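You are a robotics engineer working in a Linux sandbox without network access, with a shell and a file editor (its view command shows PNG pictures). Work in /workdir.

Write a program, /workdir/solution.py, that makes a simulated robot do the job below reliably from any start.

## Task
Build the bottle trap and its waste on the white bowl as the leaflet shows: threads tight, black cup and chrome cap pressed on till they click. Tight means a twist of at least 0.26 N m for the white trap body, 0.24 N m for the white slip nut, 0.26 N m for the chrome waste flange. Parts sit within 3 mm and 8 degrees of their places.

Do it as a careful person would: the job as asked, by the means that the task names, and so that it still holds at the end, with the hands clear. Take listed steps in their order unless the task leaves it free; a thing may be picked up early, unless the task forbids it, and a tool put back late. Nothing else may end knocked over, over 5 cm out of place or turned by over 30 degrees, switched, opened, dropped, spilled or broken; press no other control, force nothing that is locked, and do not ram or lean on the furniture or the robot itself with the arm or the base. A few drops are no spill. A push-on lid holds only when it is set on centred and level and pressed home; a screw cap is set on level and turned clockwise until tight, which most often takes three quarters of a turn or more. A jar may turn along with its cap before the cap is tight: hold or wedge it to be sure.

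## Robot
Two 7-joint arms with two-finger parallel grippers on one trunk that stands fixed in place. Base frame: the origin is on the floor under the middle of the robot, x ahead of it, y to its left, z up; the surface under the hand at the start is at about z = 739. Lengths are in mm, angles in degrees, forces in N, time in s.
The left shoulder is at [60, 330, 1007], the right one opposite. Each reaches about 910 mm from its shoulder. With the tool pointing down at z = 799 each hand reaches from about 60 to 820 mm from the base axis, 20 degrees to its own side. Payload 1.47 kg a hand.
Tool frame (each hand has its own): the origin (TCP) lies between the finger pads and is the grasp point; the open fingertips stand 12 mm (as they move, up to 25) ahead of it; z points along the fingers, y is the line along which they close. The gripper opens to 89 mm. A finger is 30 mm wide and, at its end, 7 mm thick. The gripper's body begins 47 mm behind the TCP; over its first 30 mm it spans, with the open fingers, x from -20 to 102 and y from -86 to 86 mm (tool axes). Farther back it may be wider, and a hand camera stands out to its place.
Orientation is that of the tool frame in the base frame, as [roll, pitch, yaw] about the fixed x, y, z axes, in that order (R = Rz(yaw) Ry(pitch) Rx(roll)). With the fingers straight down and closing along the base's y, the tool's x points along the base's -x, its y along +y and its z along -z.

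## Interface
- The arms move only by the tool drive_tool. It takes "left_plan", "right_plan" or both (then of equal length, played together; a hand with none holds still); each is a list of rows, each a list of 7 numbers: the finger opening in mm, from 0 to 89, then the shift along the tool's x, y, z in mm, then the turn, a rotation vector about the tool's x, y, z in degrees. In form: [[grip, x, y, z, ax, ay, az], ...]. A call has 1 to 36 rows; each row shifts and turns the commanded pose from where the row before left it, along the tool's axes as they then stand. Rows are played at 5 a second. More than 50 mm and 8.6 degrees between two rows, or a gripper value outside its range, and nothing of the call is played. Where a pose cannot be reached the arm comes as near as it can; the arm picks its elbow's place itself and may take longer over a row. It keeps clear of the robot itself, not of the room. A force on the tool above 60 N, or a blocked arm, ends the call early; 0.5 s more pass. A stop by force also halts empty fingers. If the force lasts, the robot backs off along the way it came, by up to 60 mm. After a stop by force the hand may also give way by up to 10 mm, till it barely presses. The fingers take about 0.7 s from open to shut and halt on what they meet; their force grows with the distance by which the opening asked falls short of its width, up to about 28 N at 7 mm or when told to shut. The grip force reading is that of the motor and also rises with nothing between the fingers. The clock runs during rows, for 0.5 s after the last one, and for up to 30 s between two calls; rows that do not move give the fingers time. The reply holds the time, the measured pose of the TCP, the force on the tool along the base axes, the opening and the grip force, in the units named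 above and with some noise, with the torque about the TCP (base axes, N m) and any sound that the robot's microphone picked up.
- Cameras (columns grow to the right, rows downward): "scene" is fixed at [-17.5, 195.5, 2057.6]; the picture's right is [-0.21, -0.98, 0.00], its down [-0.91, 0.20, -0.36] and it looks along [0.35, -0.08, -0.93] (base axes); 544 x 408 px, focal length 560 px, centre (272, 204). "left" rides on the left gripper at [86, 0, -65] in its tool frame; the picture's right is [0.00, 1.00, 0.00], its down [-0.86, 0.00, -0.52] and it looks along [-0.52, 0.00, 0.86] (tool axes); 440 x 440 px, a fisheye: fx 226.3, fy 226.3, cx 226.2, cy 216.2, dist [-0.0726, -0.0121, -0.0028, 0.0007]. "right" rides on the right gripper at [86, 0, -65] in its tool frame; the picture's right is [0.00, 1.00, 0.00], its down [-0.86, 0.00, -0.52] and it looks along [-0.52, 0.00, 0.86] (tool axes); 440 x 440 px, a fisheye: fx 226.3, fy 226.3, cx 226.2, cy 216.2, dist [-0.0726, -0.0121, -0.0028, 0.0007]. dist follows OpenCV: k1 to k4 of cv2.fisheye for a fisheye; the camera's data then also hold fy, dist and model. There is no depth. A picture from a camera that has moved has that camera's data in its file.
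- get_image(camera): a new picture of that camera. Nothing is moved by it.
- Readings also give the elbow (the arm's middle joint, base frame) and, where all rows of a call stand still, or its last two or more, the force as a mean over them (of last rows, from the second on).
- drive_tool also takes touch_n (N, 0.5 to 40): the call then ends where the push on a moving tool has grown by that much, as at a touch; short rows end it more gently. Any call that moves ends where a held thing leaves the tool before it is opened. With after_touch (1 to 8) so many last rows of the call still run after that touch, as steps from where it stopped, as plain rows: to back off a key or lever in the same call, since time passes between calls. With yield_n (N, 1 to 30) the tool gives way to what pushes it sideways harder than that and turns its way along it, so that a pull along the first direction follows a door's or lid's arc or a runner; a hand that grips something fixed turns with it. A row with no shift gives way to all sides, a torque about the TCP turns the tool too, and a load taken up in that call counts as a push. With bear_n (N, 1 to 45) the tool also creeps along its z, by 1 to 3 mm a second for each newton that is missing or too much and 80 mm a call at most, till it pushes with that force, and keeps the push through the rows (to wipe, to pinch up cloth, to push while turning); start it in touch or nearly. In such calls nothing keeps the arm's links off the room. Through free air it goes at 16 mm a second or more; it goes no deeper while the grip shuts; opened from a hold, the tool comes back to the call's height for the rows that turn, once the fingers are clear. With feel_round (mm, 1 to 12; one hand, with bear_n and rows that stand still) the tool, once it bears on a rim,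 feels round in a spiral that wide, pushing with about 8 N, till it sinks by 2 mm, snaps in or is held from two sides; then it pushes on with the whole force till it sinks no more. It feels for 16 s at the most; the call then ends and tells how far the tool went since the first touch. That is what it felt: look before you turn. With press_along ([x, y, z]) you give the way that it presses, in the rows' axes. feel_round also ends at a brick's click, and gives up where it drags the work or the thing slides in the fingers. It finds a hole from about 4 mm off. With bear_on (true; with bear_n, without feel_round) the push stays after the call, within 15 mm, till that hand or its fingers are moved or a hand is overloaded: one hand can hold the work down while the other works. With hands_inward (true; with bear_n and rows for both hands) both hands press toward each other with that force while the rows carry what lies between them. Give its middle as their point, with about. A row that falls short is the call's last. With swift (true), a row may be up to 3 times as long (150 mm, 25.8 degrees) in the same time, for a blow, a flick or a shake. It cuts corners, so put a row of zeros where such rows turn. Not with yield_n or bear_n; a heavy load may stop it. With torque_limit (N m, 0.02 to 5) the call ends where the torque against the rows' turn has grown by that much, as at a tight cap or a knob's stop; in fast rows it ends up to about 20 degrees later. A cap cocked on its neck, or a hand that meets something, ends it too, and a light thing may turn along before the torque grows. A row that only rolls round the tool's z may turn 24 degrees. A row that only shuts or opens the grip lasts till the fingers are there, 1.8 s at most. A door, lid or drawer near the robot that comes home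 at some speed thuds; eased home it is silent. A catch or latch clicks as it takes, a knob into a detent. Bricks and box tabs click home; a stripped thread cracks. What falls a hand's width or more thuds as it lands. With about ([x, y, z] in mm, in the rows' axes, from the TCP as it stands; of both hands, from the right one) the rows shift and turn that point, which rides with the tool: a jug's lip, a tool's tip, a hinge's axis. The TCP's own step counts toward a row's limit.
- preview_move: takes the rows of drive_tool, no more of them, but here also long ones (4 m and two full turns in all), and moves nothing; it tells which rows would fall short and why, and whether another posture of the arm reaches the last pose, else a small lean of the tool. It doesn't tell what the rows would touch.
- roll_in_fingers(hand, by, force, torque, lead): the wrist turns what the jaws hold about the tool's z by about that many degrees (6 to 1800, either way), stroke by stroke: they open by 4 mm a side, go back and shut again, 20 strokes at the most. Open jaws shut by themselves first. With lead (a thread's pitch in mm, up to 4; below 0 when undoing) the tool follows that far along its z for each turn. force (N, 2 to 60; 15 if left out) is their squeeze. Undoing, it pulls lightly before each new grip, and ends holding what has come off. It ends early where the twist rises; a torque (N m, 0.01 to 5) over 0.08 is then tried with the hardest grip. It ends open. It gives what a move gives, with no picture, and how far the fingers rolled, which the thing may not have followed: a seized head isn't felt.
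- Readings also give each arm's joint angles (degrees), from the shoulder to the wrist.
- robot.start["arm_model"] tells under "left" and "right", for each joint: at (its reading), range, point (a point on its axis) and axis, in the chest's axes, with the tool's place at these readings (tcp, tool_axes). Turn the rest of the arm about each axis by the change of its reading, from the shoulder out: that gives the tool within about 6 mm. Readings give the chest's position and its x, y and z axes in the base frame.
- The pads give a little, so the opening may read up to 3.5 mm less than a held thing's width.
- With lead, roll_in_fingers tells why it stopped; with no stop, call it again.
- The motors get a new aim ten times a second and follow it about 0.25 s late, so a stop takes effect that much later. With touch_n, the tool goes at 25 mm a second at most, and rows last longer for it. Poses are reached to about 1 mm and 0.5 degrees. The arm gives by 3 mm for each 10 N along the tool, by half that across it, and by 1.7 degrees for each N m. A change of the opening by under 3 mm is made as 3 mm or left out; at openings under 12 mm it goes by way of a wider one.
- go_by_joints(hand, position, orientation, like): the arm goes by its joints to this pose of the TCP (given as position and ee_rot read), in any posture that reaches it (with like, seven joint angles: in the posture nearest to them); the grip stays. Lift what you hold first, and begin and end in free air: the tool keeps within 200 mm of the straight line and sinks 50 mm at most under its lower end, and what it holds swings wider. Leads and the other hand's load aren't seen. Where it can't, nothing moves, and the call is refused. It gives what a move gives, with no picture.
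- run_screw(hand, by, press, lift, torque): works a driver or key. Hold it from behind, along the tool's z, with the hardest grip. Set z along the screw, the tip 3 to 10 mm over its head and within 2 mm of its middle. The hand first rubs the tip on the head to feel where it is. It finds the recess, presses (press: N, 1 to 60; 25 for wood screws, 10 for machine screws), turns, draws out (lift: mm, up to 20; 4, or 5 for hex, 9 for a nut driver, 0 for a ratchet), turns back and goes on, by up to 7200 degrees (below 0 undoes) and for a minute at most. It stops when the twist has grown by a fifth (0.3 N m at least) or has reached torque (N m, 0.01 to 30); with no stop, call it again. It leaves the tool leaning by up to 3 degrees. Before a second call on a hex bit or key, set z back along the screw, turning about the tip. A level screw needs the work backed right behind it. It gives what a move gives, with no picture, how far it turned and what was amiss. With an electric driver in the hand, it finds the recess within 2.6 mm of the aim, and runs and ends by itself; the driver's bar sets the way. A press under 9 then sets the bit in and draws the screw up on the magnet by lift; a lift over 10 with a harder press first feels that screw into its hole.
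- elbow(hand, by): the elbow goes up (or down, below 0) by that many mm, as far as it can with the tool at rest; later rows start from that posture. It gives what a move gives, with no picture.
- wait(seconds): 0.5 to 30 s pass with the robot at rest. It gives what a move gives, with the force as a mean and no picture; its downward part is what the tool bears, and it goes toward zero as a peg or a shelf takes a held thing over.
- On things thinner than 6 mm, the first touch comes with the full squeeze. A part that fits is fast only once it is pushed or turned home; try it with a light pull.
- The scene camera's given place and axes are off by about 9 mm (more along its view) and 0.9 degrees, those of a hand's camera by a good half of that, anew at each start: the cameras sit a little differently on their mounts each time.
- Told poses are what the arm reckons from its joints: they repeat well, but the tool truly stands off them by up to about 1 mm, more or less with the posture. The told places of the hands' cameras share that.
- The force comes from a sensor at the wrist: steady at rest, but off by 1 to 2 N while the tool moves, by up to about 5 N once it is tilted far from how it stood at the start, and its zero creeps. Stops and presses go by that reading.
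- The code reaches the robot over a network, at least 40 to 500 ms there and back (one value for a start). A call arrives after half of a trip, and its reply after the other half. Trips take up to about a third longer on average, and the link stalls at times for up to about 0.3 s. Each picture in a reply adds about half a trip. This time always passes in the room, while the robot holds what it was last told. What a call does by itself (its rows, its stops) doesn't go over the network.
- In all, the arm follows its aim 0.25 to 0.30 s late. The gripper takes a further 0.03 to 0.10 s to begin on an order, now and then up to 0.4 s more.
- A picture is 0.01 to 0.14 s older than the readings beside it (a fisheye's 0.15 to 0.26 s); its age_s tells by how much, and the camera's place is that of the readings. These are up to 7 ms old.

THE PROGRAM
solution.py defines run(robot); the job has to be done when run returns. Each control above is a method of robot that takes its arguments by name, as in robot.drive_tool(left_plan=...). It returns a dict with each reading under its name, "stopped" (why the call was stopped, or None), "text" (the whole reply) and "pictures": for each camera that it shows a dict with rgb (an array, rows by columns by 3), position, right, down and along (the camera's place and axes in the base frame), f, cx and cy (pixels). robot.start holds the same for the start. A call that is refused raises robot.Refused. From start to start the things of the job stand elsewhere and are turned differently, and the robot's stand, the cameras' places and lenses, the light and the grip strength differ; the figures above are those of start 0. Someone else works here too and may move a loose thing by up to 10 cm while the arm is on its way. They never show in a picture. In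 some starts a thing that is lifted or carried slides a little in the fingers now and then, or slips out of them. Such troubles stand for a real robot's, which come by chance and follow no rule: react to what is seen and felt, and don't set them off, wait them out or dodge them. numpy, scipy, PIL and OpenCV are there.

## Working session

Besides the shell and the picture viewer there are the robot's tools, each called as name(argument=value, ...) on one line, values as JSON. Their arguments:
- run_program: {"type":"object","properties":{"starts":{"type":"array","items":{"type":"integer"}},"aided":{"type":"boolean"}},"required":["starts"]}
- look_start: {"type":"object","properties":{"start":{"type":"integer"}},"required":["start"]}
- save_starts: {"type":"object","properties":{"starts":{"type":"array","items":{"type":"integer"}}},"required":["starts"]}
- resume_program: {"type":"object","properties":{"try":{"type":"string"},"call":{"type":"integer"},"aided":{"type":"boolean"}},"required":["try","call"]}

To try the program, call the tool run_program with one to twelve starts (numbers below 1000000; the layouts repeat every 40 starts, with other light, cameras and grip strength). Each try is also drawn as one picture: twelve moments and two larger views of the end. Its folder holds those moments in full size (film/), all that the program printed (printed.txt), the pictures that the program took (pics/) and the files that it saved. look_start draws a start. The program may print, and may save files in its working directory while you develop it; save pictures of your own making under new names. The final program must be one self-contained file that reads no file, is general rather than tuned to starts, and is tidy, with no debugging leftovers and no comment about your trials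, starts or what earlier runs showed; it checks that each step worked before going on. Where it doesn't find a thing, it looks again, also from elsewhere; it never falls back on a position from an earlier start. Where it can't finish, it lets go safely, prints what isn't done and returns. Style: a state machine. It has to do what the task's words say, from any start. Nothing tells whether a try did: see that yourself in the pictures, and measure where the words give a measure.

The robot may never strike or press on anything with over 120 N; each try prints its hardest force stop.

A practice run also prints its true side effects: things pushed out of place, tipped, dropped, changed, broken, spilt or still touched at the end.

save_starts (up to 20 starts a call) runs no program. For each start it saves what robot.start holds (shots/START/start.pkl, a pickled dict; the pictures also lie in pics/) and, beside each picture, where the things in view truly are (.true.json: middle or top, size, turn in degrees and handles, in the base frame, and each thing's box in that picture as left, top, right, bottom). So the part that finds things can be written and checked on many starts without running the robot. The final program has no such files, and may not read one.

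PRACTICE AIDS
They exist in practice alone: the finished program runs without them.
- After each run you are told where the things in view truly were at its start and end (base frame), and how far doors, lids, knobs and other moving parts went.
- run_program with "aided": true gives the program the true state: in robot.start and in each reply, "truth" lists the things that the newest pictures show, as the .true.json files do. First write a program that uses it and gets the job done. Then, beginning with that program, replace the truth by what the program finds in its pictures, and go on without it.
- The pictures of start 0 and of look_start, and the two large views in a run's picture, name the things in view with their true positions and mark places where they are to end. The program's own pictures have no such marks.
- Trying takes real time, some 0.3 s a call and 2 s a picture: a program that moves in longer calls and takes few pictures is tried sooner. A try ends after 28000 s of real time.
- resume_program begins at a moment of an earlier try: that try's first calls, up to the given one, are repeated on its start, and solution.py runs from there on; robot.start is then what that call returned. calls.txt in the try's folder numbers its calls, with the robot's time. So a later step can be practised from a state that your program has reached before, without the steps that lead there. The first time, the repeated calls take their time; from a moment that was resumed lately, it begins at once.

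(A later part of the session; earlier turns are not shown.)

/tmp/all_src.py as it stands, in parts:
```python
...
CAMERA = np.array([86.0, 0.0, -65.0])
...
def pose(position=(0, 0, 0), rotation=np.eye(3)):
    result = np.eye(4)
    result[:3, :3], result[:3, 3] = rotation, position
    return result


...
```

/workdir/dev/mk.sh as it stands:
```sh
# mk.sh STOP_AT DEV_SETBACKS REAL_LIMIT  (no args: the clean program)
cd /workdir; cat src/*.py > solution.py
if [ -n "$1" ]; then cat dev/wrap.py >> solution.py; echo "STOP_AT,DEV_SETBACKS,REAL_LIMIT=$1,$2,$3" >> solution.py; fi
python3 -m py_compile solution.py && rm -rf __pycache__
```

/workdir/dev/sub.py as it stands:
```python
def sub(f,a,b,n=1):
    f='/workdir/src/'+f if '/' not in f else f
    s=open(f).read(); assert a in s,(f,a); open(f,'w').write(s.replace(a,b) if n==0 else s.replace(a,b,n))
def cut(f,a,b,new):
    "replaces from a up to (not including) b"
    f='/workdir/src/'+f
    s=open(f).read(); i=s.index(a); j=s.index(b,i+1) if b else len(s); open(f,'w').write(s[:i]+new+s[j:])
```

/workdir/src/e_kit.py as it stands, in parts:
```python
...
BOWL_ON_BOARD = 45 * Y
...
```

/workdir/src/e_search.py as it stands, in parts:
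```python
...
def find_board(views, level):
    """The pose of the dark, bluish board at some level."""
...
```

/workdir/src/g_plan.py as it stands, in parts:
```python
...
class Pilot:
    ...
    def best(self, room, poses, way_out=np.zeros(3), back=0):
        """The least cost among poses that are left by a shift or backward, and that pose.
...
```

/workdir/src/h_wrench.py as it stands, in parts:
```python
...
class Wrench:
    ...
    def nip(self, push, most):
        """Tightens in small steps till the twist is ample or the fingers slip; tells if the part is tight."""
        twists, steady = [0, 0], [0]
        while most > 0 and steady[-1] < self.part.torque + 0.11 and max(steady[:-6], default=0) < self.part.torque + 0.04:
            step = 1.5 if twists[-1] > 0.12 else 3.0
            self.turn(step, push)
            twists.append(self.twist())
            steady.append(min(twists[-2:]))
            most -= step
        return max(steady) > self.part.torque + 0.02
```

run_program(starts=[1075,1029,1003,1043,1011,1014,1026,1059,1007,1012,1020,1036], aided=true)

```text
start 1075: the program ran to its end; ended at 264 s after 150 calls; force stops 0; side effects: none; picture: runs/047_start1075/film.png
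truly, at the start (base frame, mm): green bowl seal middle [559.0, 120.0, 750.0], turned -68.0 degrees; grey inlet pipe middle [454.0, 135.0, 784.0], turned -86.0 degrees; blue cone washer middle [482.0, 222.0, 750.0], turned -118.0 degrees; yellow basin gasket middle [558.0, -8.0, 751.0], turned 17.0 degrees; teal hair catcher middle [583.0, -226.0, 767.0], turned -137.0 degrees; white trap body middle [729.0, 267.0, 769.0], turned -86.0 degrees; white slip nut middle [679.0, 128.0, 755.0], turned -64.0 degrees; black waste cup middle [714.0, -48.0, 768.0], turned 21.0 degrees; chrome waste flange middle [628.0, -91.0, 761.0], turned -152.0 degrees; chrome waste cap middle [650.0, -239.0, 754.0], turned -86.0 degrees; trap parts board middle [640.0, 26.0, 749.0], turned -86.0 degrees; white trap bowl middle [685.0, 30.0, 773.0], turned -86.0 degrees
truly, at the end (base frame, mm): green bowl seal middle [685.0, 30.0, 800.0], turned -113.0 degrees; grey inlet pipe middle [454.0, 135.0, 784.0], turned -86.0 degrees; blue cone washer middle [482.0, 222.0, 750.0], turned -118.0 degrees; yellow basin gasket middle [558.0, -8.0, 751.0], turned 17.0 degrees; teal hair catcher middle [583.0, -226.0, 767.0], turned -137.0 degrees; white trap body middle [729.0, 267.0, 769.0], turned -86.0 degrees; white slip nut middle [679.0, 128.0, 755.0], turned -64.0 degrees; black waste cup middle [714.0, -48.0, 768.0], turned 21.0 degrees; chrome waste flange middle [628.0, -91.0, 761.0], turned -152.0 degrees; chrome waste cap middle [650.0, -239.0, 754.0], turned -86.0 degrees; white trap bowl middle [685.0, 30.0, 773.0], turned -86.0 degrees; trap parts board middle [640.0, 26.0, 749.0], turned -86.0 degrees; trap leaflet middle [967.0, 42.0, 869.0], turned -79.0 degrees
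stop at built 1 t=264 real=390

start 1029: the program ran to its end; ended at 238 s after 151 calls; force stops 0; side effects: none; picture: runs/047_start1029/film.png
truly, at the start (base frame, mm): green bowl seal middle [339.0, 41.0, 746.0], turned 179.0 degrees; grey inlet pipe middle [256.0, 174.0, 780.0], turned 90.0 degrees; blue cone washer middle [419.0, 255.0, 746.0], turned 115.0 degrees; yellow basin gasket middle [523.0, -23.0, 747.0], turned -90.0 degrees; teal hair catcher middle [444.0, -109.0, 763.0], turned -89.0 degrees; white trap body middle [492.0, 405.0, 764.0], turned 158.0 degrees; white slip nut middle [440.0, -13.0, 751.0], turned -114.0 degrees; black waste cup middle [535.0, -208.0, 764.0], turned -122.0 degrees; chrome waste flange middle [353.0, -43.0, 757.0], turned -86.0 degrees; chrome waste cap middle [379.0, -146.0, 751.0], turned 15.0 degrees; white trap bowl middle [476.0, 75.0, 769.0], turned -86.0 degrees; trap parts board middle [432.0, 72.0, 745.0], turned -86.0 degrees; trap leaflet middle [752.0, 66.0, 865.0], turned -86.0 degrees
truly, at the end (base frame, mm): green bowl seal middle [476.0, 75.0, 796.0], turned 160.0 degrees; grey inlet pipe middle [256.0, 174.0, 780.0], turned 90.0 degrees; blue cone washer middle [419.0, 255.0, 746.0], turned 115.0 degrees; yellow basin gasket middle [523.0, -23.0, 747.0], turned -90.0 degrees; teal hair catcher middle [444.0, -109.0, 763.0], turned -89.0 degrees; white trap body middle [492.0, 405.0, 764.0], turned 158.0 degrees; white slip nut middle [440.0, -13.0, 751.0], turned -114.0 degrees; black waste cup middle [535.0, -208.0, 764.0], turned -122.0 degrees; chrome waste flange middle [353.0, -43.0, 757.0], turned -86.0 degrees; chrome waste cap middle [379.0, -146.0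, 751.0], turned 15.0 degrees; white trap bowl middle [476.0, 75.0, 769.0], turned -87.0 degrees; trap parts board middle [432.0, 72.0, 745.0], turned -86.0 degrees; trap leaflet middle [752.0, 66.0, 865.0], turned -86.0 degrees
stop at built 1 t=238 real=384

start 1003: the program ran to its end; ended at 296 s after 150 calls; force stops 0; side effects: none; picture: runs/047_start1003/film.png
truly, at the start (base frame, mm): green bowl seal middle [464.0, 68.0, 754.0], turned -171.0 degrees; grey inlet pipe middle [691.0, 184.0, 799.0], turned -83.0 degrees; blue cone washer middle [691.0, 265.0, 756.0], turned 22.0 degrees; yellow basin gasket middle [513.0, -148.0, 757.0], turned 73.0 degrees; teal hair catcher middle [627.0, -225.0, 774.0], turned -175.0 degrees; white trap body middle [692.0, 418.0, 770.0], turned 145.0 degrees; white slip nut middle [505.0, 173.0, 762.0], turned -76.0 degrees; black waste cup middle [742.0, -4.0, 775.0], turned -12.0 degrees; chrome waste flange middle [540.0, -56.0, 768.0], turned 0.0 degrees; chrome waste cap middle [650.0, -118.0, 761.0], turned -87.0 degrees; trap parts board middle [626.0, 60.0, 755.0], turned -83.0 degrees; white trap bowl middle [670.0, 65.0, 780.0], turned -83.0 degrees
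truly, at the end (base frame, mm): green bowl seal middle [671.0, 66.0, 807.0], turned -51.0 degrees; grey inlet pipe middle [691.0, 184.0, 799.0], turned -83.0 degrees; blue cone washer middle [691.0, 265.0, 756.0], turned 22.0 degrees; yellow basin gasket middle [513.0, -148.0, 757.0], turned 73.0 degrees; teal hair catcher middle [627.0, -225.0, 774.0], turned -175.0 degrees; white trap body middle [692.0, 418.0, 770.0], turned 145.0 degrees; white slip nut middle [505.0, 173.0, 762.0], turned -76.0 degrees; black waste cup middle [742.0, -3.0, 775.0], turned -12.0 degrees; chrome waste flange middle [540.0, -56.0, 768.0], turned 0.0 degrees; chrome waste cap middle [650.0, -118.0, 761.0], turned -87.0 degrees; white trap bowl middle [670.0, 65.0, 780.0], turned -83.0 degrees; trap parts board middle [626.0, 60.0, 755.0], turned -83.0 degrees; trap leaflet middle [911.0, 71.0, 875.0], turned -84.0 degrees
stop at built 1 t=295 real=422

start 1043: the program ran to its end; ended at 248 s after 150 calls; force stops 0; side effects: none; picture: runs/047_start1043/film.png
truly, at the start (base frame, mm): green bowl seal middle [464.0, 68.0, 754.0], turned -171.0 degrees; grey inlet pipe middle [691.0, 184.0, 799.0], turned -83.0 degrees; blue cone washer middle [691.0, 265.0, 756.0], turned 22.0 degrees; yellow basin gasket middle [513.0, -148.0, 757.0], turned 73.0 degrees; teal hair catcher middle [627.0, -225.0, 774.0], turned -175.0 degrees; white trap body middle [695.0, 414.0, 770.0], turned 145.0 degrees; white slip nut middle [505.0, 173.0, 762.0], turned -76.0 degrees; black waste cup middle [742.0, -4.0, 775.0], turned -12.0 degrees; chrome waste flange middle [540.0, -56.0, 768.0], turned 0.0 degrees; chrome waste cap middle [650.0, -118.0, 761.0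], turned -87.0 degrees; trap parts board middle [626.0, 60.0, 755.0], turned -83.0 degrees; white trap bowl middle [670.0, 65.0, 780.0], turned -83.0 degrees
truly, at the end (base frame, mm): green bowl seal middle [670.0, 65.0, 806.0], turned -49.0 degrees; grey inlet pipe middle [691.0, 184.0, 799.0], turned -83.0 degrees; blue cone washer middle [691.0, 265.0, 756.0], turned 22.0 degrees; yellow basin gasket middle [513.0, -148.0, 757.0], turned 73.0 degrees; teal hair catcher middle [627.0, -225.0, 774.0], turned -175.0 degrees; white trap body middle [695.0, 415.0, 770.0], turned 145.0 degrees; white slip nut middle [505.0, 173.0, 762.0], turned -76.0 degrees; black waste cup middle [742.0, -4.0, 775.0], turned -12.0 degrees; chrome waste flange middle [540.0, -56.0, 768.0], turned 0.0 degrees; chrome waste cap middle [650.0, -118.0, 761.0], turned -87.0 degrees; white trap bowl middle [670.0, 65.0, 780.0], turned -83.0 degrees; trap parts board middle [626.0, 60.0, 755.0], turned -83.0 degrees; trap leaflet middle [911.0, 71.0, 875.0], turned -84.0 degrees
stop at built 1 t=248 real=381

start 1011: the program ran to its end; ended at 256 s after 149 calls; force stops 0; side effects: none; picture: runs/047_start1011/film.png
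truly, at the start (base frame, mm): green bowl seal middle [459.0, -31.0, 751.0], turned 73.0 degrees; grey inlet pipe middle [556.0, -118.0, 794.0], turned -92.0 degrees; blue cone washer middle [682.0, 257.0, 751.0], turned -125.0 degrees; yellow basin gasket middle [678.0, -295.0, 752.0], turned -24.0 degrees; teal hair catcher middle [563.0, -233.0, 769.0], turned 146.0 degrees; white trap body middle [712.0, 170.0, 771.0], turned 80.0 degrees; white slip nut middle [405.0, -180.0, 753.0], turned -95.0 degrees; black waste cup middle [695.0, -163.0, 770.0], turned 23.0 degrees; chrome waste flange middle [488.0, -147.0, 763.0], turned -97.0 degrees; chrome waste cap middle [478.0, -320.0, 756.0], turned 122.0 degrees; white trap bowl middle [630.0, -53.0, 775.0], turned -97.0 degrees; trap parts board middle [586.0, -48.0, 750.0], turned -97.0 degrees; trap leaflet middle [892.0, -72.0, 870.0], turned -103.0 degrees
truly, at the end (base frame, mm): green bowl seal middle [631.0, -53.0, 801.0], turned 26.0 degrees; grey inlet pipe middle [556.0, -118.0, 794.0], turned -92.0 degrees; blue cone washer middle [682.0, 257.0, 751.0], turned -125.0 degrees; yellow basin gasket middle [678.0, -295.0, 752.0], turned -24.0 degrees; teal hair catcher middle [563.0, -233.0, 769.0], turned 146.0 degrees; white trap body middle [712.0, 170.0, 771.0], turned 80.0 degrees; white slip nut middle [405.0, -180.0, 753.0], turned -95.0 degrees; black waste cup middle [695.0, -163.0, 770.0], turned 23.0 degrees; chrome waste flange middle [488.0, -147.0, 763.0], turned -97.0 degrees; chrome waste cap middle [478.0, -320.0, 756.0], turned 122.0 degrees; white trap bowl middle [630.0, -53.0, 775.0], turned -99.0 degrees; trap parts board middle [586.0, -48.0, 750.0], turned -97.0 degrees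; trap leaflet middle [892.0, -72.0, 870.0], turned -103.0 degrees
stop at built 1 t=256 real=379

start 1014: the program ran to its end; ended at 277 s after 179 calls; force stops 0; side effects: none; picture: runs/047_start1014/film.png
truly, at the start (base frame, mm): green bowl seal middle [684.0, 0.0, 758.0], turned 23.0 degrees; grey inlet pipe middle [569.0, -91.0, 801.0], turned -27.0 degrees; blue cone washer middle [700.0, 236.0, 758.0], turned 31.0 degrees; yellow basin gasket middle [681.0, -316.0, 759.0], turned 38.0 degrees; teal hair catcher middle [493.0, -251.0, 776.0], turned -177.0 degrees; white trap body middle [578.0, 214.0, 778.0], turned 104.0 degrees; white slip nut middle [468.0, 83.0, 764.0], turned 143.0 degrees; black waste cup middle [592.0, 84.0, 777.0], turned -155.0 degrees; chrome waste flange middle [465.0, -129.0, 770.0], turned -148.0 degrees; chrome waste cap middle [587.0, -226.0, 763.0], turned 94.0 degrees; trap parts board middle [566.0, -12.0, 757.0], turned -89.0 degrees; white trap bowl middle [611.0, -11.0, 782.0], turned -89.0 degrees
truly, at the end (base frame, mm): green bowl seal middle [611.0, -11.0, 808.0], turned 25.0 degrees; grey inlet pipe middle [569.0, -91.0, 801.0], turned -27.0 degrees; blue cone washer middle [700.0, 236.0, 758.0], turned 31.0 degrees; yellow basin gasket middle [681.0, -316.0, 759.0], turned 38.0 degrees; teal hair catcher middle [493.0, -251.0, 776.0], turned -177.0 degrees; white trap body middle [578.0, 214.0, 778.0], turned 104.0 degrees; white slip nut middle [468.0, 83.0, 764.0], turned 143.0 degrees; black waste cup middle [592.0, 84.0, 777.0], turned -155.0 degrees; chrome waste flange middle [465.0, -129.0, 770.0], turned -148.0 degrees; chrome waste cap middle [587.0, -226.0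, 763.0], turned 94.0 degrees; white trap bowl middle [611.0, -11.0, 782.0], turned -87.0 degrees; trap parts board middle [566.0, -12.0, 757.0], turned -89.0 degrees; trap leaflet middle [868.0, -68.0, 877.0], turned -88.0 degrees
stop at built 1 t=277 real=346 check(seal)@151: the green bowl seal isn't seen at its place

start 1026: the program ran to its end; ended at 306 s after 149 calls; force stops 0; side effects: none; picture: runs/047_start1026/film.png
truly, at the start (base frame, mm): green bowl seal middle [403.0, 74.0, 741.0], turned 120.0 degrees; grey inlet pipe middle [616.0, 43.0, 787.0], turned 59.0 degrees; blue cone washer middle [695.0, 209.0, 744.0], turned 129.0 degrees; yellow basin gasket middle [418.0, -260.0, 745.0], turned 84.0 degrees; teal hair catcher middle [583.0, -247.0, 761.0], turned -178.0 degrees; white trap body middle [549.0, 264.0, 761.0], turned 43.0 degrees; white slip nut middle [440.0, -158.0, 749.0], turned -77.0 degrees; black waste cup middle [611.0, -332.0, 762.0], turned 85.0 degrees; chrome waste flange middle [549.0, -166.0, 755.0], turned 24.0 degrees; chrome waste cap middle [533.0, -335.0, 748.0], turned 20.0 degrees; white trap bowl middle [608.0, -48.0, 767.0], turned -89.0 degrees; trap parts board middle [563.0, -49.0, 743.0], turned -89.0 degrees
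truly, at the end (base frame, mm): green bowl seal middle [609.0, -48.0, 795.0], turned 46.0 degrees; grey inlet pipe middle [616.0, 43.0, 787.0], turned 59.0 degrees; blue cone washer middle [695.0, 209.0, 744.0], turned 129.0 degrees; yellow basin gasket middle [418.0, -260.0, 745.0], turned 84.0 degrees; teal hair catcher middle [583.0, -247.0, 761.0], turned -178.0 degrees; white trap body middle [549.0, 264.0, 761.0], turned 43.0 degrees; white slip nut middle [440.0, -158.0, 749.0], turned -77.0 degrees; black waste cup middle [611.0, -332.0, 762.0], turned 85.0 degrees; chrome waste flange middle [549.0, -166.0, 755.0], turned 24.0 degrees; chrome waste cap middle [533.0, -335.0, 748.0], turned 20.0 degrees; white trap bowl middle [609.0, -48.0, 767.0], turned -88.0 degrees; trap parts board middle [563.0, -49.0, 743.0], turned -89.0 degrees; trap leaflet middle [845.0, -77.0, 863.0], turned -84.0 degrees
stop at built 1 t=305 real=412

start 1059: the program ran to its end; ended at 247 s after 154 calls; force stops 0; side effects: none; picture: runs/047_start1059/film.png
truly, at the start (base frame, mm): green bowl seal middle [340.0, -92.0, 756.0], turned 86.0 degrees; grey inlet pipe middle [595.0, 39.0, 802.0], turned 172.0 degrees; blue cone washer middle [397.0, 272.0, 759.0], turned -171.0 degrees; yellow basin gasket middle [407.0, 81.0, 760.0], turned 166.0 degrees; teal hair catcher middle [461.0, -254.0, 776.0], turned 144.0 degrees; white trap body middle [558.0, 224.0, 779.0], turned -105.0 degrees; white slip nut middle [612.0, 135.0, 764.0], turned 102.0 degrees; black waste cup middle [521.0, -77.0, 777.0], turned 40.0 degrees; chrome waste flange middle [414.0, -89.0, 770.0], turned -85.0 degrees; chrome waste cap middle [486.0, -174.0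, 764.0], turned -56.0 degrees; white trap bowl middle [535.0, 31.0, 782.0], turned -85.0 degrees; trap parts board middle [490.0, 28.0, 758.0], turned -85.0 degrees; trap leaflet middle [806.0, 5.0, 878.0], turned -94.0 degrees
truly, at the end (base frame, mm): green bowl seal middle [535.0, 32.0, 810.0], turned -123.0 degrees; grey inlet pipe middle [595.0, 39.0, 802.0], turned 172.0 degrees; blue cone washer middle [397.0, 272.0, 759.0], turned -171.0 degrees; yellow basin gasket middle [407.0, 81.0, 760.0], turned 166.0 degrees; teal hair catcher middle [461.0, -254.0, 776.0], turned 144.0 degrees; white trap body middle [558.0, 224.0, 779.0], turned -105.0 degrees; white slip nut middle [612.0, 135.0, 764.0], turned 102.0 degrees; black waste cup middle [521.0, -77.0, 777.0], turned 40.0 degrees; chrome waste flange middle [414.0, -89.0, 770.0], turned -85.0 degrees; chrome waste cap middle [486.0, -174.0, 764.0], turned -56.0 degrees; white trap bowl middle [535.0, 31.0, 782.0], turned -86.0 degrees; trap parts board middle [490.0, 28.0, 758.0], turned -85.0 degrees; trap leaflet middle [806.0, 5.0, 878.0], turned -94.0 degrees
stop at built 1 t=247 real=380

start 1007: the program ran to its end; ended at 268 s after 171 calls; force stops 0; side effects: none; picture: runs/047_start1007/film.png
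truly, at the start (base frame, mm): green bowl seal middle [314.0, 113.0, 752.0], turned -116.0 degrees; grey inlet pipe middle [548.0, -83.0, 795.0], turned -58.0 degrees; blue cone washer middle [367.0, 265.0, 752.0], turned -114.0 degrees; yellow basin gasket middle [534.0, -202.0, 753.0], turned 175.0 degrees; teal hair catcher middle [336.0, -231.0, 770.0], turned 19.0 degrees; white trap body middle [524.0, 316.0, 771.0], turned 141.0 degrees; white slip nut middle [363.0, 6.0, 758.0], turned -75.0 degrees; black waste cup middle [543.0, -8.0, 771.0], turned -167.0 degrees; chrome waste flange middle [308.0, -120.0, 764.0], turned 161.0 degrees; chrome waste cap middle [402.0, -262.0, 757.0], turned -92.0 degrees; white trap bowl middle [468.0, 0.0, 776.0], turned -92.0 degrees; trap parts board middle [423.0, 2.0, 751.0], turned -92.0 degrees; trap leaflet middle [736.0, -45.0, 872.0], turned -86.0 degrees
truly, at the end (base frame, mm): green bowl seal middle [467.0, 0.0, 802.0], turned -111.0 degrees; grey inlet pipe middle [548.0, -83.0, 795.0], turned -58.0 degrees; blue cone washer middle [367.0, 265.0, 752.0], turned -114.0 degrees; yellow basin gasket middle [534.0, -202.0, 753.0], turned 175.0 degrees; teal hair catcher middle [336.0, -231.0, 770.0], turned 19.0 degrees; white trap body middle [523.0, 316.0, 771.0], turned 140.0 degrees; white slip nut middle [363.0, 6.0, 758.0], turned -75.0 degrees; black waste cup middle [543.0, -8.0, 771.0], turned -167.0 degrees; chrome waste flange middle [308.0, -120.0, 764.0], turned 161.0 degrees; chrome waste cap middle [402.0, -262.0, 757.0], turned -92.0 degrees; white trap bowl middle [467.0, 0.0, 776.0], turned -92.0 degrees; trap parts board middle [423.0, 2.0, 751.0], turned -92.0 degrees; trap leaflet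 middle [736.0, -45.0, 872.0], turned -86.0 degrees
stop at built 1 t=268 real=407 check(seal)@146: the green bowl seal isn't seen at its place

start 1012: the program ran to its end; ended at 280 s after 173 calls; force stops 0; side effects: none; picture: runs/047_start1012/film.png
truly, at the start (base frame, mm): green bowl seal middle [399.0, 92.0, 753.0], turned -63.0 degrees; grey inlet pipe middle [488.0, -90.0, 796.0], turned 32.0 degrees; blue cone washer middle [522.0, 251.0, 753.0], turned 171.0 degrees; yellow basin gasket middle [613.0, -9.0, 754.0], turned 155.0 degrees; teal hair catcher middle [379.0, -280.0, 770.0], turned 57.0 degrees; white trap body middle [604.0, 232.0, 772.0], turned -175.0 degrees; white slip nut middle [321.0, -40.0, 755.0], turned -85.0 degrees; black waste cup middle [415.0, -41.0, 771.0], turned 54.0 degrees; chrome waste flange middle [366.0, -125.0, 764.0], turned 160.0 degrees; chrome waste cap middle [483.0, -202.0, 757.0], turned 59.0 degrees; white trap bowl middle [532.0, -26.0, 776.0], turned -96.0 degrees; trap parts board middle [487.0, -21.0, 752.0], turned -96.0 degrees; trap leaflet middle [805.0, -95.0, 872.0], turned -82.0 degrees
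truly, at the end (base frame, mm): green bowl seal middle [531.0, -27.0, 803.0], turned -61.0 degrees; grey inlet pipe middle [488.0, -90.0, 796.0], turned 32.0 degrees; blue cone washer middle [522.0, 251.0, 753.0], turned 171.0 degrees; yellow basin gasket middle [613.0, -9.0, 754.0], turned 155.0 degrees; teal hair catcher middle [379.0, -280.0, 770.0], turned 57.0 degrees; white trap body middle [604.0, 232.0, 773.0], turned -175.0 degrees; white slip nut middle [321.0, -40.0, 755.0], turned -85.0 degrees; black waste cup middle [415.0, -41.0, 771.0], turned 54.0 degrees; chrome waste flange middle [366.0, -125.0, 764.0], turned 160.0 degrees; chrome waste cap middle [483.0, -202.0, 757.0], turned 59.0 degrees; white trap bowl middle [531.0, -26.0, 776.0], turned -95.0 degrees; trap parts board middle [487.0, -21.0, 752.0], turned -96.0 degrees; trap leaflet middle [805.0, -95.0, 872.0], turned -82.0 degrees
stop at built 1 t=280 real=384 check(seal)@146: the green bowl seal isn't seen at its place

start 1020: the program ran to its end; ended at 280 s after 182 calls; force stops 0; side effects: none; picture: runs/047_start1020/film.png
truly, at the start (base frame, mm): green bowl seal middle [382.0, 3.0, 763.0], turned -48.0 degrees; grey inlet pipe middle [497.0, 84.0, 806.0], turned -99.0 degrees; blue cone washer middle [399.0, 312.0, 763.0], turned -5.0 degrees; yellow basin gasket middle [557.0, -210.0, 764.0], turned 107.0 degrees; teal hair catcher middle [454.0, -231.0, 780.0], turned -159.0 degrees; white trap body middle [510.0, 292.0, 783.0], turned 0.0 degrees; white slip nut middle [468.0, 0.0, 768.0], turned -120.0 degrees; black waste cup middle [560.0, -30.0, 781.0], turned -152.0 degrees; chrome waste flange middle [492.0, -115.0, 774.0], turned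 -118.0 degrees; chrome waste cap middle [377.0, -190.0, 767.0], turned -114.0 degrees; white trap bowl middle [555.0, 53.0, 786.0], turned -95.0 degrees; trap parts board middle [510.0, 57.0, 762.0], turned -95.0 degrees
truly, at the end (base frame, mm): green bowl seal middle [554.0, 53.0, 813.0], turned -46.0 degrees; grey inlet pipe middle [497.0, 84.0, 806.0], turned -99.0 degrees; blue cone washer middle [399.0, 312.0, 763.0], turned -5.0 degrees; yellow basin gasket middle [557.0, -210.0, 764.0], turned 107.0 degrees; teal hair catcher middle [454.0, -231.0, 780.0], turned -159.0 degrees; white trap body middle [510.0, 292.0, 783.0], turned 0.0 degrees; white slip nut middle [468.0, 0.0, 768.0], turned -120.0 degrees; black waste cup middle [560.0, -30.0, 781.0], turned -152.0 degrees; chrome waste flange middle [492.0, -115.0, 774.0], turned -118.0 degrees; chrome waste cap middle [377.0, -190.0, 767.0], turned -114.0 degrees; white trap bowl middle [554.0, 53.0, 786.0], turned -94.0 degrees; trap parts board middle [510.0, 57.0, 762.0], turned -95.0 degrees; trap leaflet middle [821.0, -26.0, 882.0], turned -101.0 degrees
stop at built 1 t=280 real=436 check(seal)@146: the green bowl seal isn't seen at its place | press(seal)@170: the hand has passed by the green bowl seal

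start 1036: the program ran to its end; ended at 313 s after 171 calls; force stops 0; side effects: none; picture: runs/047_start1036/film.png
truly, at the start (base frame, mm): green bowl seal middle [380.0, 42.0, 754.0], turned -124.0 degrees; grey inlet pipe middle [655.0, -38.0, 797.0], turned 39.0 degrees; blue cone washer middle [385.0, 238.0, 754.0], turned 23.0 degrees; yellow basin gasket middle [663.0, -157.0, 755.0], turned -56.0 degrees; teal hair catcher middle [543.0, -197.0, 771.0], turned 91.0 degrees; white trap body middle [515.0, 323.0, 769.0], turned -126.0 degrees; white slip nut middle [496.0, 1.0, 759.0], turned -67.0 degrees; black waste cup middle [572.0, -128.0, 772.0], turned 9.0 degrees; chrome waste flange middle [438.0, -123.0, 765.0], turned -49.0 degrees; chrome waste cap middle [572.0, -301.0, 758.0], turned 69.0 degrees; white trap bowl middle [578.0, -1.0, 777.0], turned -85.0 degrees; trap parts board middle [534.0, -5.0, 753.0], turned -85.0 degrees
truly, at the end (base frame, mm): green bowl seal middle [578.0, -2.0, 804.0], turned -122.0 degrees; grey inlet pipe middle [655.0, -38.0, 797.0], turned 39.0 degrees; blue cone washer middle [385.0, 238.0, 754.0], turned 23.0 degrees; yellow basin gasket middle [663.0, -157.0, 755.0], turned -56.0 degrees; teal hair catcher middle [543.0, -197.0, 771.0], turned 91.0 degrees; white trap body middle [515.0, 323.0, 769.0], turned -126.0 degrees; white slip nut middle [496.0, 1.0, 759.0], turned -67.0 degrees; black waste cup middle [572.0, -128.0, 772.0], turned 9.0 degrees; chrome waste flange middle [438.0, -123.0, 765.0], turned -49.0 degrees; chrome waste cap middle [572.0, -301.0, 758.0], turned 69.0 degrees; white trap bowl middle [578.0, -2.0, 777.0], turned -83.0 degrees; trap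 parts board middle [534.0, -5.0, 753.0], turned -85.0 degrees; trap leaflet middle [843.0, -39.0, 873.0], turned -90.0 degrees
stop at built 1 t=313 real=455 check(seal)@146: the green bowl seal isn't seen at its place
```

```bash
cd /workdir/dev; for s in 1075 1029 1003 1043 1011 1014 1026 1059 1007 1012 1020 1036; do echo "--- $s $(grep VARIANT ../runs/047_start$s/log.txt | head -1)"; grep -E "lower<|push_on|press_with|press_home|pressed|fit find_on_stack" ../runs/047_start$s/log.txt | sed -E 's/^ +\. [0-9]+ [0-9]+s . ([a-z_]+)<[a-z_]+ [0-9]+ \[ *[-0-9.]+ +[-0-9.]+ +([-0-9.]+) *\] F \[ *([-0-9.]+) +([-0-9.]+) +([-0-9.]+) *\] Tz [-0-9.]+ g ([0-9.]+).*/\2\/\5g\6/; s/ +fit find_on_stack seal ([0-9.]+) moved \[ *[-0-9.]+ +[-0-9.]+ +([-0-9.]+) *\].* (z[0-9]+).*/[\1 dz\2 \3]/' | tr '\n' ' '; echo; done
```

```text
--- 1075 
850.7/0.4g44.0 825.5/1.1g44.0 825.2/6.5g44.4 825.4/0.8g44.0 855.1/-0.1g44.0    pressed bowl -2.0 clicks 0 854.5/0.2g44.4 826.7/1.3g44.4 826.3/7.6g44.8 826.6/2.8g44.4 859.5/0.6g44.4    pressed bowl -5.1 clicks 0 826.6/0.4g18.4 825.9/11.5g18.4 825.8/19.6g18.4 823.7/24.1g18.4 821.5/29.7g18.4 821.8/2.3g18.4 [0.91 dz-0.6 z49] 
--- 1029 
845.9/0.g43.7 821.2/0.7g43.7 821./7.4g43.9 821.2/0.7g43.7 850.3/0.g43.7    pressed bowl -1.1 clicks 0 843.5/0.3g43.7 821.2/0.5g43.7 821./6.3g43.9 821.4/0.6g43.7 848.3/-0.7g43.7    pressed bowl 0.9 clicks 0 822.8/0.5g18.5 822.5/11.6g18.5 820.4/16.2g18.5 817.8/23.8g18.5 817.8/34.5g18.0 818.1/0.2g18.5 [0.89 dz-1.2 z49] 
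--- 1003 
854.9/0.g43.5 831.4/1.g43.5 831.4/6.3g44.1 831.6/0.9g43.5 859.5/-0.1g43.5    pressed bowl -0.4 clicks 0 858.9/0.3g43.5 833.6/0.9g43.5 833.3/7.4g44.1 833.7/1.7g43.5 863.3/0.2g43.5    pressed bowl -2.1 clicks 0 832.6/0.8g18.4 831.2/10.7g18.4 829.2/17.4g18.4 826.8/23.9g18.4 827.2/1.4g18.4 [0.90 dz0.2 z49] 
--- 1043 
853.1/0.1g43.5 831.5/0.6g43.5 831.2/7.2g44.0 831.5/0.7g43.5 858.7/-0.1g43.5    pressed bowl 0.9 clicks 0 856.8/0.4g44.0 833.7/1.g44.0 833.4/6.9g44.5 833.9/2.4g44.0 861.2/-0.1g44.0    pressed bowl -0.1 clicks 0 832.1/1.9g18.5 830.7/11.7g18.5 828.8/17.6g18.5 826.8/25.3g18.5 827.1/1.4g18.5 [0.87 dz-0.9 z50] 
--- 1011 VARIANT 45
851.7/0.g44.0 825.9/0.5g44.0 825.8/6.4g44.5 825.9/0.3g44.0 856.2/-0.6g44.0    pressed bowl -2.4 clicks 0 845.5/-0.5g43.5 826.3/0.2g43.5 826.1/6.8g44.0 826.4/1.6g44.0 849.7/-0.3g43.5    pressed bowl 3.9 clicks 0 830.4/0.3g30.4 827.5/9.3g30.7 822.3/13.3g32.0 819.8/23.6g32.0 820.4/2.5g31.2 [0.90 dz-0.5 z50] 
--- 1014 VARIANT 45
854.9/-0.5g43.6 833./0.2g43.6 832.9/5.4g43.6 832.9/0.5g43.6 859.5/-0.7g43.6    pressed bowl 0.8 clicks 0 857.1/0.3g43.6 834./0.1g43.6 833.8/7.2g44.0 834.1/1.1g44.0 862.1/-0.2g43.6    pressed bowl -0.4 clicks 0 835.8/0.1g30.4 834./8.4g30.8 832.1/16.g31.6 831.2/24.g32.4 831.6/1.1g30.4 [0.82 dz3.2 z53] [0.84 dz3. z53] [0.84 dz-2.8 z53] 866.3/-0.1g18.8 841.7/1.1g18.8 840.6/11.1g18.8 839.8/17.6g18.8 836.1/19.9g19.2 830.1/18.1g18.4 829.8/33.g18.8 829.1/0.9g18.4 829./-0.2g0.0 870.7/-0.4g0.0    pressed seal -0.8 clicks 0 [0.89 dz-0.7 z50] 
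--- 1026 VARIANT 45
842.5/0.3g44.0 819./1.g44.0 818.9/6.5g44.5 818.9/1.1g44.0 848./0.g44.0    pressed bowl -0.7 clicks 0 841.5/0.g44.0 818.5/0.7g44.0 818.4/7.g44.5 818.5/0.8g44.0 846.2/-0.4g44.0    pressed bowl 0.4 clicks 0 821.8/-1.8g30.5 818.7/5.4g31.1 814.1/9.9g31.6 814.4/0.4g31.1 [0.84 dz-0.4 z49] 
--- 1059 VARIANT 45
852.5/0.6g43.5 833.7/0.7g43.5 833.3/6.7g44.2 833.5/2.6g43.5 857.6/0.1g43.5    pressed bowl 3.7 clicks 0 855.9/0.g43.5 834.4/0.9g43.5 834.2/6.3g44.2 834.4/0.6g43.5 860.6/0.1g43.5    pressed bowl 1.7 clicks 0 836.4/4.1g30.4 832.9/11.6g31.4 828.8/16.8g32.0 828.9/4.8g30.7 [0.82 dz0.4 z50] 
--- 1007 VARIANT fallback
851.4/0.1g43.6 827.6/0.8g43.9 827.5/8.1g43.9 827.6/1.2g43.9 856.4/0.1g43.6    pressed bowl -0.4 clicks 0 849.5/0.g43.9 826.7/0.4g43.9 826.5/6.6g44.6 826.6/0.4g43.9 854.3/0.1g43.9    pressed bowl 0.7 clicks 0 827.9/-0.4g18.5 [0.77 dz4.3 z54] [0.66 dz4. z54] [0.67 dz-1.8 z54] 858.3/0.8g18.8 835.2/0.5g18.8 833.7/11.1g18.8 829.6/13.2g18.8 823.7/9.9g18.5 823./18.7g18.5 823./27.7g18.2 823.2/0.6g18.5 823.2/0.1g0.0 863.5/-0.2g0.0    pressed seal -0.4 clicks 0 [0.90 dz-0.4 z50] 
--- 1012 VARIANT fallback
851./0.1g43.6 828./0.8g43.6 827.8/7.9g44.0 828.2/0.7g43.6 855.9/-0.2g43.6    pressed bowl -0.1 clicks 0 852./0.1g43.6 828.1/1.2g43.6 827.9/6.7g44.0 828.1/0.8g43.6 855.9/0.5g43.6    pressed bowl -0.3 clicks 0 829.2/-0.1g18.4 [0.86 dz4. z53] [0.81 dz4. z53] [0.81 dz-1.8 z53] 859.6/0.4g18.8 836.9/1.7g18.8 834.2/9.6g18.8 832./10.8g18.8 831.6/12.3g18.8 830.7/20.6g19.2 824.2/17.2g18.0 824./27.g18.0 824.1/35.6g18.0 824.4/2.1g18.4 823.8/0.1g0.0 864.8/0.5g0.0    pressed seal -0.5 clicks 0 [0.89 dz-0.2 z49] 
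--- 1020 VARIANT fallback
859.2/-0.2g44.1 837.7/0.6g44.1 837.7/5.8g44.5 837.7/0.5g44.1 863.7/-0.3g44.1    pressed bowl 1.6 clicks 0 863./-0.1g43.5 838.7/0.6g44.1 838.6/7.2g44.1 838.7/0.9g43.5 867.3/-0.7g43.5    pressed bowl -0.6 clicks 0 840.4/0.2g18.4 [0.87 dz4. z54] [0.86 dz3.9 z54] [0.87 dz-2. z54] 869.9/-0.2g18.8 846.3/0.8g18.8 844.6/7.7g18.8 843.9/10.g18.8 841.3/14.7g19.2 840.9/16.2g19.2 840./23.7g19.2 832.7/23.2g18.4 817.2/15.7g17.3 816.8/-0.5g17.7 817.2/0.g0.0 874.8/-0.4g0.0 [0.87 dz0.3 z49] [0.85 dz-5.3 z49] [0.85 dz-0.2 z49] 
--- 1036 VARIANT fallback
853.4/-0.2g43.6 829./0.6g43.6 829./6.5g43.9 829.2/0.8g43.6 858.7/-0.3g43.6    pressed bowl -1.4 clicks 0 850.2/0.2g43.6 828.9/1.1g43.9 828.9/6.8g43.9 829.1/1.g43.9 855.6/0.2g43.6    pressed bowl 1.6 clicks 0 830.6/0.8g18.5 [0.89 dz4. z53] [0.85 dz3.9 z53] [0.87 dz-1.9 z53] 861.1/-0.2g18.8 837./0.7g18.8 833.6/7.5g18.8 832.9/11.g18.8 831.9/16.3g18.8 825.4/22.3g19.1 824.8/32.1g18.5 825.2/0.9g18.5 825.2/0.4g0.0 866.5/0.g0.0    pressed seal -0.9 clicks 0 [0.91 dz-0.5 z49] 
```

```bash
cd /workdir; awk 'length>120{print FILENAME":"FNR": "length": "$0}' src/*.py; cat src/a_geom.py src/b_cam.py
```

```text
src/e_search.py:22: 124:                 sums[layer] += cv2.warpAffine(edges, matrix, (columns, rows), flags=cv2.WARP_INVERSE_MAP | cv2.INTER_LINEAR)
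src/g_plan.py:298: 121:                 cost, tool = self.best(room, [pose(eye + shift - rotation @ CAMERA, rotation) for rotation in rotations])
src/h_wrench.py:109: 122:         while most > 0 and steady[-1] < self.part.torque + 0.11 and max(steady[:-6], default=0) < self.part.torque + 0.04:
src/i_build.py:63: 122:         self.bench.board = pose(self.bowl.pose[:3, 3], find_board(views, self.bench.level)[:3, :3]) @ pose(-BOWL_ON_BOARD)
"""Builds the bottle trap on its bowl, part by part, in the leaflet's order.

The parts are known by their shapes. The hand cameras are calibrated on the
bowl, and find each part by fitting its outline: on the table, in the fingers
and on the stack. Lengths are in mm, angles in degrees, poses 4 x 4 matrices.
"""
import itertools
from dataclasses import dataclass
from enum import Enum, auto
from functools import partial
from typing import NamedTuple

import cv2
import numpy as np
from scipy.optimize import linear_sum_assignment
from scipy.spatial import cKDTree
from scipy.spatial.transform import Rotation

# ---------------------------------------------------------------- geometry

X, Y, Z = np.eye(3)
DOWN = np.diag([-1.0, 1.0, -1.0])
HANDS = ("left", "right")
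CAMERA = np.array([86.0, 0.0, -65.0])
PALM = 47.0
WIDEST = 89.0


def first(items):
    return items[0]


def norm(v):
    return np.linalg.norm(v, axis=-1)


def unit(v):
    v = np.asarray(v, float)
    return v / (norm(v)[..., None] + 1e-12)


def turn(vector):
    """Rotation matrix of a rotation vector."""
    return cv2.Rodrigues(np.radians(np.asarray(vector, float)))[0]


def turn_vector(matrix):
    return Rotation.from_matrix(matrix[:3, :3]).as_rotvec(degrees=True)


def swing(a, b):
    """The smallest rotation that takes direction a to direction b."""
    axis = np.cross(a, b)
    if norm(axis) < 1e-9:
        axis = np.cross(a, X if abs(a[0]) < 0.9 else Y)
    return turn(unit(axis) * angle_between(a, b))


def angle_between(a, b):
    return np.degrees(np.arccos(np.clip(unit(a) @ unit(b), -1, 1)))


def heading(v):
    return np.degrees(np.arctan2(v[1], v[0]))


def wrap(angle):
    return (angle + 180) % 360 - 180


def pose(position=(0, 0, 0), rotation=np.eye(3)):
    result = np.eye(4)
    result[:3, :3], result[:3, 3] = rotation, position
    return result


def inverse(p):
    return pose(-p[:3, 3] @ p[:3, :3], p[:3, :3].T)


def apply(p, points):
    return np.asarray(points, float) @ p[:3, :3].T + p[:3, 3]


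def shifted(p, shift):
    return pose(p[:3, 3] + shift, p[:3, :3])


def turned(p, rotation, about):
    """Pose p after a rotation about a point, both in p's parent frame."""
    return pose(about - rotation @ about, rotation) @ p


def tilt_of(p):
    return angle_between(p[:3, 2], Z)


def upright(p):
    """The rotation of a pose, with its tilt taken out."""
    return swing(p[:3, 2], Z) @ p[:3, :3]


def between(a, b, share):
    rotation = a[:3, :3] @ turn(share * turn_vector(inverse(a) @ b))
    return pose(a[:3, 3] + share * (b[:3, 3] - a[:3, 3]), rotation)


def apart(a, b):
    """Distance and angle from one pose to another."""
    return norm(a[:3, 3] - b[:3, 3]), norm(turn_vector(inverse(a) @ b))


def fingertip(gap):
    """How far the fingertips stand ahead of the TCP at an opening."""
    return -30.3 + np.sqrt(55.0 ** 2 - (gap / 2 - 9.4) ** 2)


def finger_boxes(gap):
    """The fingers and their links as boxes, each two corners in the tool's frame."""
    half, tip = gap / 2, fingertip(gap)
    finger = np.array([[[-15, half, tip - 40], [15, half + 7, tip]],
                       [[-10, half, tip - 45], [10, half + 16, tip - 8]],
                       [[-19, half + 2, tip - 66], [19, half + 27, tip - 38]],
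                       [[-14, 30, -77], [14, max(half + 45, 64), tip - 52]]])
    return np.concatenate([finger, np.sort(finger * [1, -1, 1], axis=1)])


def hand_boxes(gap):
    """The fingers, and with them the gripper's body, the box on its back, and the camera on its strut."""
    return np.concatenate([finger_boxes(gap), [
        [[-28, -55, -77], [28, 55, -47]], [[-39, -55, -170], [39, 55, -77]], [[-62, -20, -113], [-39, 20, -75]],
        [[39, -14, -118], [80, 14, -73]], [[68, -18, -95], [106, 18, -56]]]])


# ----------------------------------------------------------------- cameras

class Calibration:
    """How an arm and its camera differ from what the robot tells of them."""

    def __init__(self):
        self.mount, self.offset, self.white = np.eye(4), np.zeros(3), None


class View:
    """A picture of a hand's fisheye camera, with the pose and the opening of that hand."""

    def __init__(self, picture, told_tool, gap, calibration):
        self.rgb = np.asarray(picture["rgb"], np.float32)
        axes = np.column_stack([picture[k] for k in ("right", "down", "along")])
        self.told = pose(picture["position"], Rotation.from_matrix(axes).as_matrix())
        self.told_tool, self.calibration = told_tool, calibration
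        self.fingers = finger_boxes(gap) + [[-2, -1, -1], [2, 1, 1]]
        self.centre = np.array([picture["cx"], picture["cy"]])
        self.angles = np.linspace(0, 1.3, 600)
        self.radii = picture["f"] * self.angles * np.polyval([*picture["dist"][::-1], 1], self.angles ** 2)

    @property
    def camera(self):
        return shifted(self.told, self.calibration.offset) @ self.calibration.mount

    @property
    def eye(self):
        return self.camera[:3, 3]

    def pixels(self, local):
        """Pixels of points that are given in the camera's frame."""
        off_axis = np.hypot(local[..., 0], local[..., 1]) + 1e-9
        radius = np.interp(np.arctan2(off_axis, local[..., 2]), self.angles, self.radii)
        return self.centre + local[..., :2] * (radius / off_axis)[..., None]

    def project(self, points):
        return self.pixels(apply(inverse(self.camera), points))

    def rays(self, pixels):
        angles = np.interp(norm(pixels - self.centre), self.radii, self.angles)[:, None]
        return np.hstack([unit(pixels - self.centre) * np.sin(angles), np.cos(angles)]) @ self.camera[:3, :3].T

    def sample(self, pixels, image=None, interpolation=cv2.INTER_LINEAR):
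        """Colours at an array of pixels with one or two leading axes."""
        image = self.rgb if image is None else image
        grid = pixels.astype(np.float32).reshape(-1, pixels.shape[-2], 2)
        values = cv2.remap(image, grid, None, interpolation, borderMode=cv2.BORDER_REPLICATE)
        return values.reshape(pixels.shape[:-1] + image.shape[2:])

    def tints(self, points):
        """Redness, blueness and brightness at some points, as logarithms against white."""
        colours = np.log(self.sample(self.project(points)) / self.calibration.white + 0.12)
        red, green, blue = np.moveaxis(colours, -1, 0)
        return np.stack([red - green, blue - green, colours.max(axis=-1)], axis=-1)

    def sees(self, points):
        """Which points are in the picture and not behind the camera's own hand."""
        pixels = self.project(points)
        seen = (norm(pixels - self.centre) < 206) & (pixels[..., 1] < 362)
        to_tool = inverse(shifted(self.told_tool, self.calibration.offset))
        eye = apply(to_tool, self.eye)
        rays = apply(to_tool, points[seen]) - eye + 1e-9
        free = np.ones(len(rays), bool)
        for box in self.fingers:
            reach = (box - eye)[:, None] / rays
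            enter, leave = reach.min(axis=0).max(axis=1), reach.max(axis=0).min(axis=1)
            free &= (enter > leave) | (enter > 1) | (leave < 0)
        seen[seen] = free
        return seen


def nearest(views, point, count):
    return sorted(views, key=lambda view: norm(view.eye - point))[:count]
```

```bash
cd /workdir/dev; sed -n 14,26p ../src/e_search.py; cat > ed.py <<'EOF'
from sub import *
sub('e_search.py','''                sums[layer] += cv2.warpAffine(edges, matrix, (columns, rows), flags=cv2.WARP_INVERSE_MAP | cv2.INTER_LINEAR)''',
'''                sums[layer] += cv2.warpAffine(edges, matrix, (columns, rows),
                                              flags=cv2.WARP_INVERSE_MAP | cv2.INTER_LINEAR)''')
sub('g_plan.py','''                cost, tool = self.best(room, [pose(eye + shift - rotation @ CAMERA, rotation) for rotation in rotations])
''','''                poses = [pose(eye + shift - rotation @ CAMERA, rotation) for rotation in rotations]
                cost, tool = self.best(room, poses)
''')
sub('h_wrench.py','''        twists, steady = [0, 0], [0]
        while most > 0 and steady[-1] < self.part.torque + 0.11 and max(steady[:-6], default=0) < self.part.torque + 0.04:
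''','''        twists, steady, tight = [0, 0], [0], self.part.torque
        while most > 0 and steady[-1] < tight + 0.11 and max(steady[:-6], default=0) < tight + 0.04:
''')
sub('h_wrench.py','return max(steady) > self.part.torque + 0.02','return max(steady) > tight + 0.02')
sub('i_build.py','''        self.bench.board = pose(self.bowl.pose[:3, 3], find_board(views, self.bench.level)[:3, :3]) @ pose(-BOWL_ON_BOARD)
''','''        rotation = find_board(views, self.bench.level)[:3, :3]
        self.bench.board = pose(self.bowl.pose[:3, 3], rotation) @ pose(-BOWL_ON_BOARD)
''')
EOF
python3 ed.py; awk 'length>120' ../src/*.py; sh mk.sh 12 14 7000
```

```text
        first = self.corner - self.MARGIN * self.CELL * [1, 1, 0]
        columns, rows, layers = (np.subtract(high, low) / self.CELL).astype(int) + np.array([2, 2, 0]) * self.MARGIN + 1
        sums = np.zeros((layers, rows, columns, 3), np.float32)
        for view in views:
            edges, way = self._straight_down(view), first - view.eye
            for layer in range(layers):
                scale = self.FOCAL / max(-way[2] - layer * self.CELL[2], 1)
                matrix = np.column_stack([np.diag(scale * self.CELL[:2]), scale * way[:2] + (self.SIZE - 1) / 2])
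                sums[layer] += cv2.warpAffine(edges, matrix, (columns, rows), flags=cv2.WARP_INVERSE_MAP | cv2.INTER_LINEAR)
        self.edges = np.moveaxis(sums[..., :2] / (sums[..., 2:] + 0.03), -1, 1).copy()

    def _straight_down(self, view):
        """A view's weighted edges and the weights, as if it looked straight down; long lines are left out."""
```

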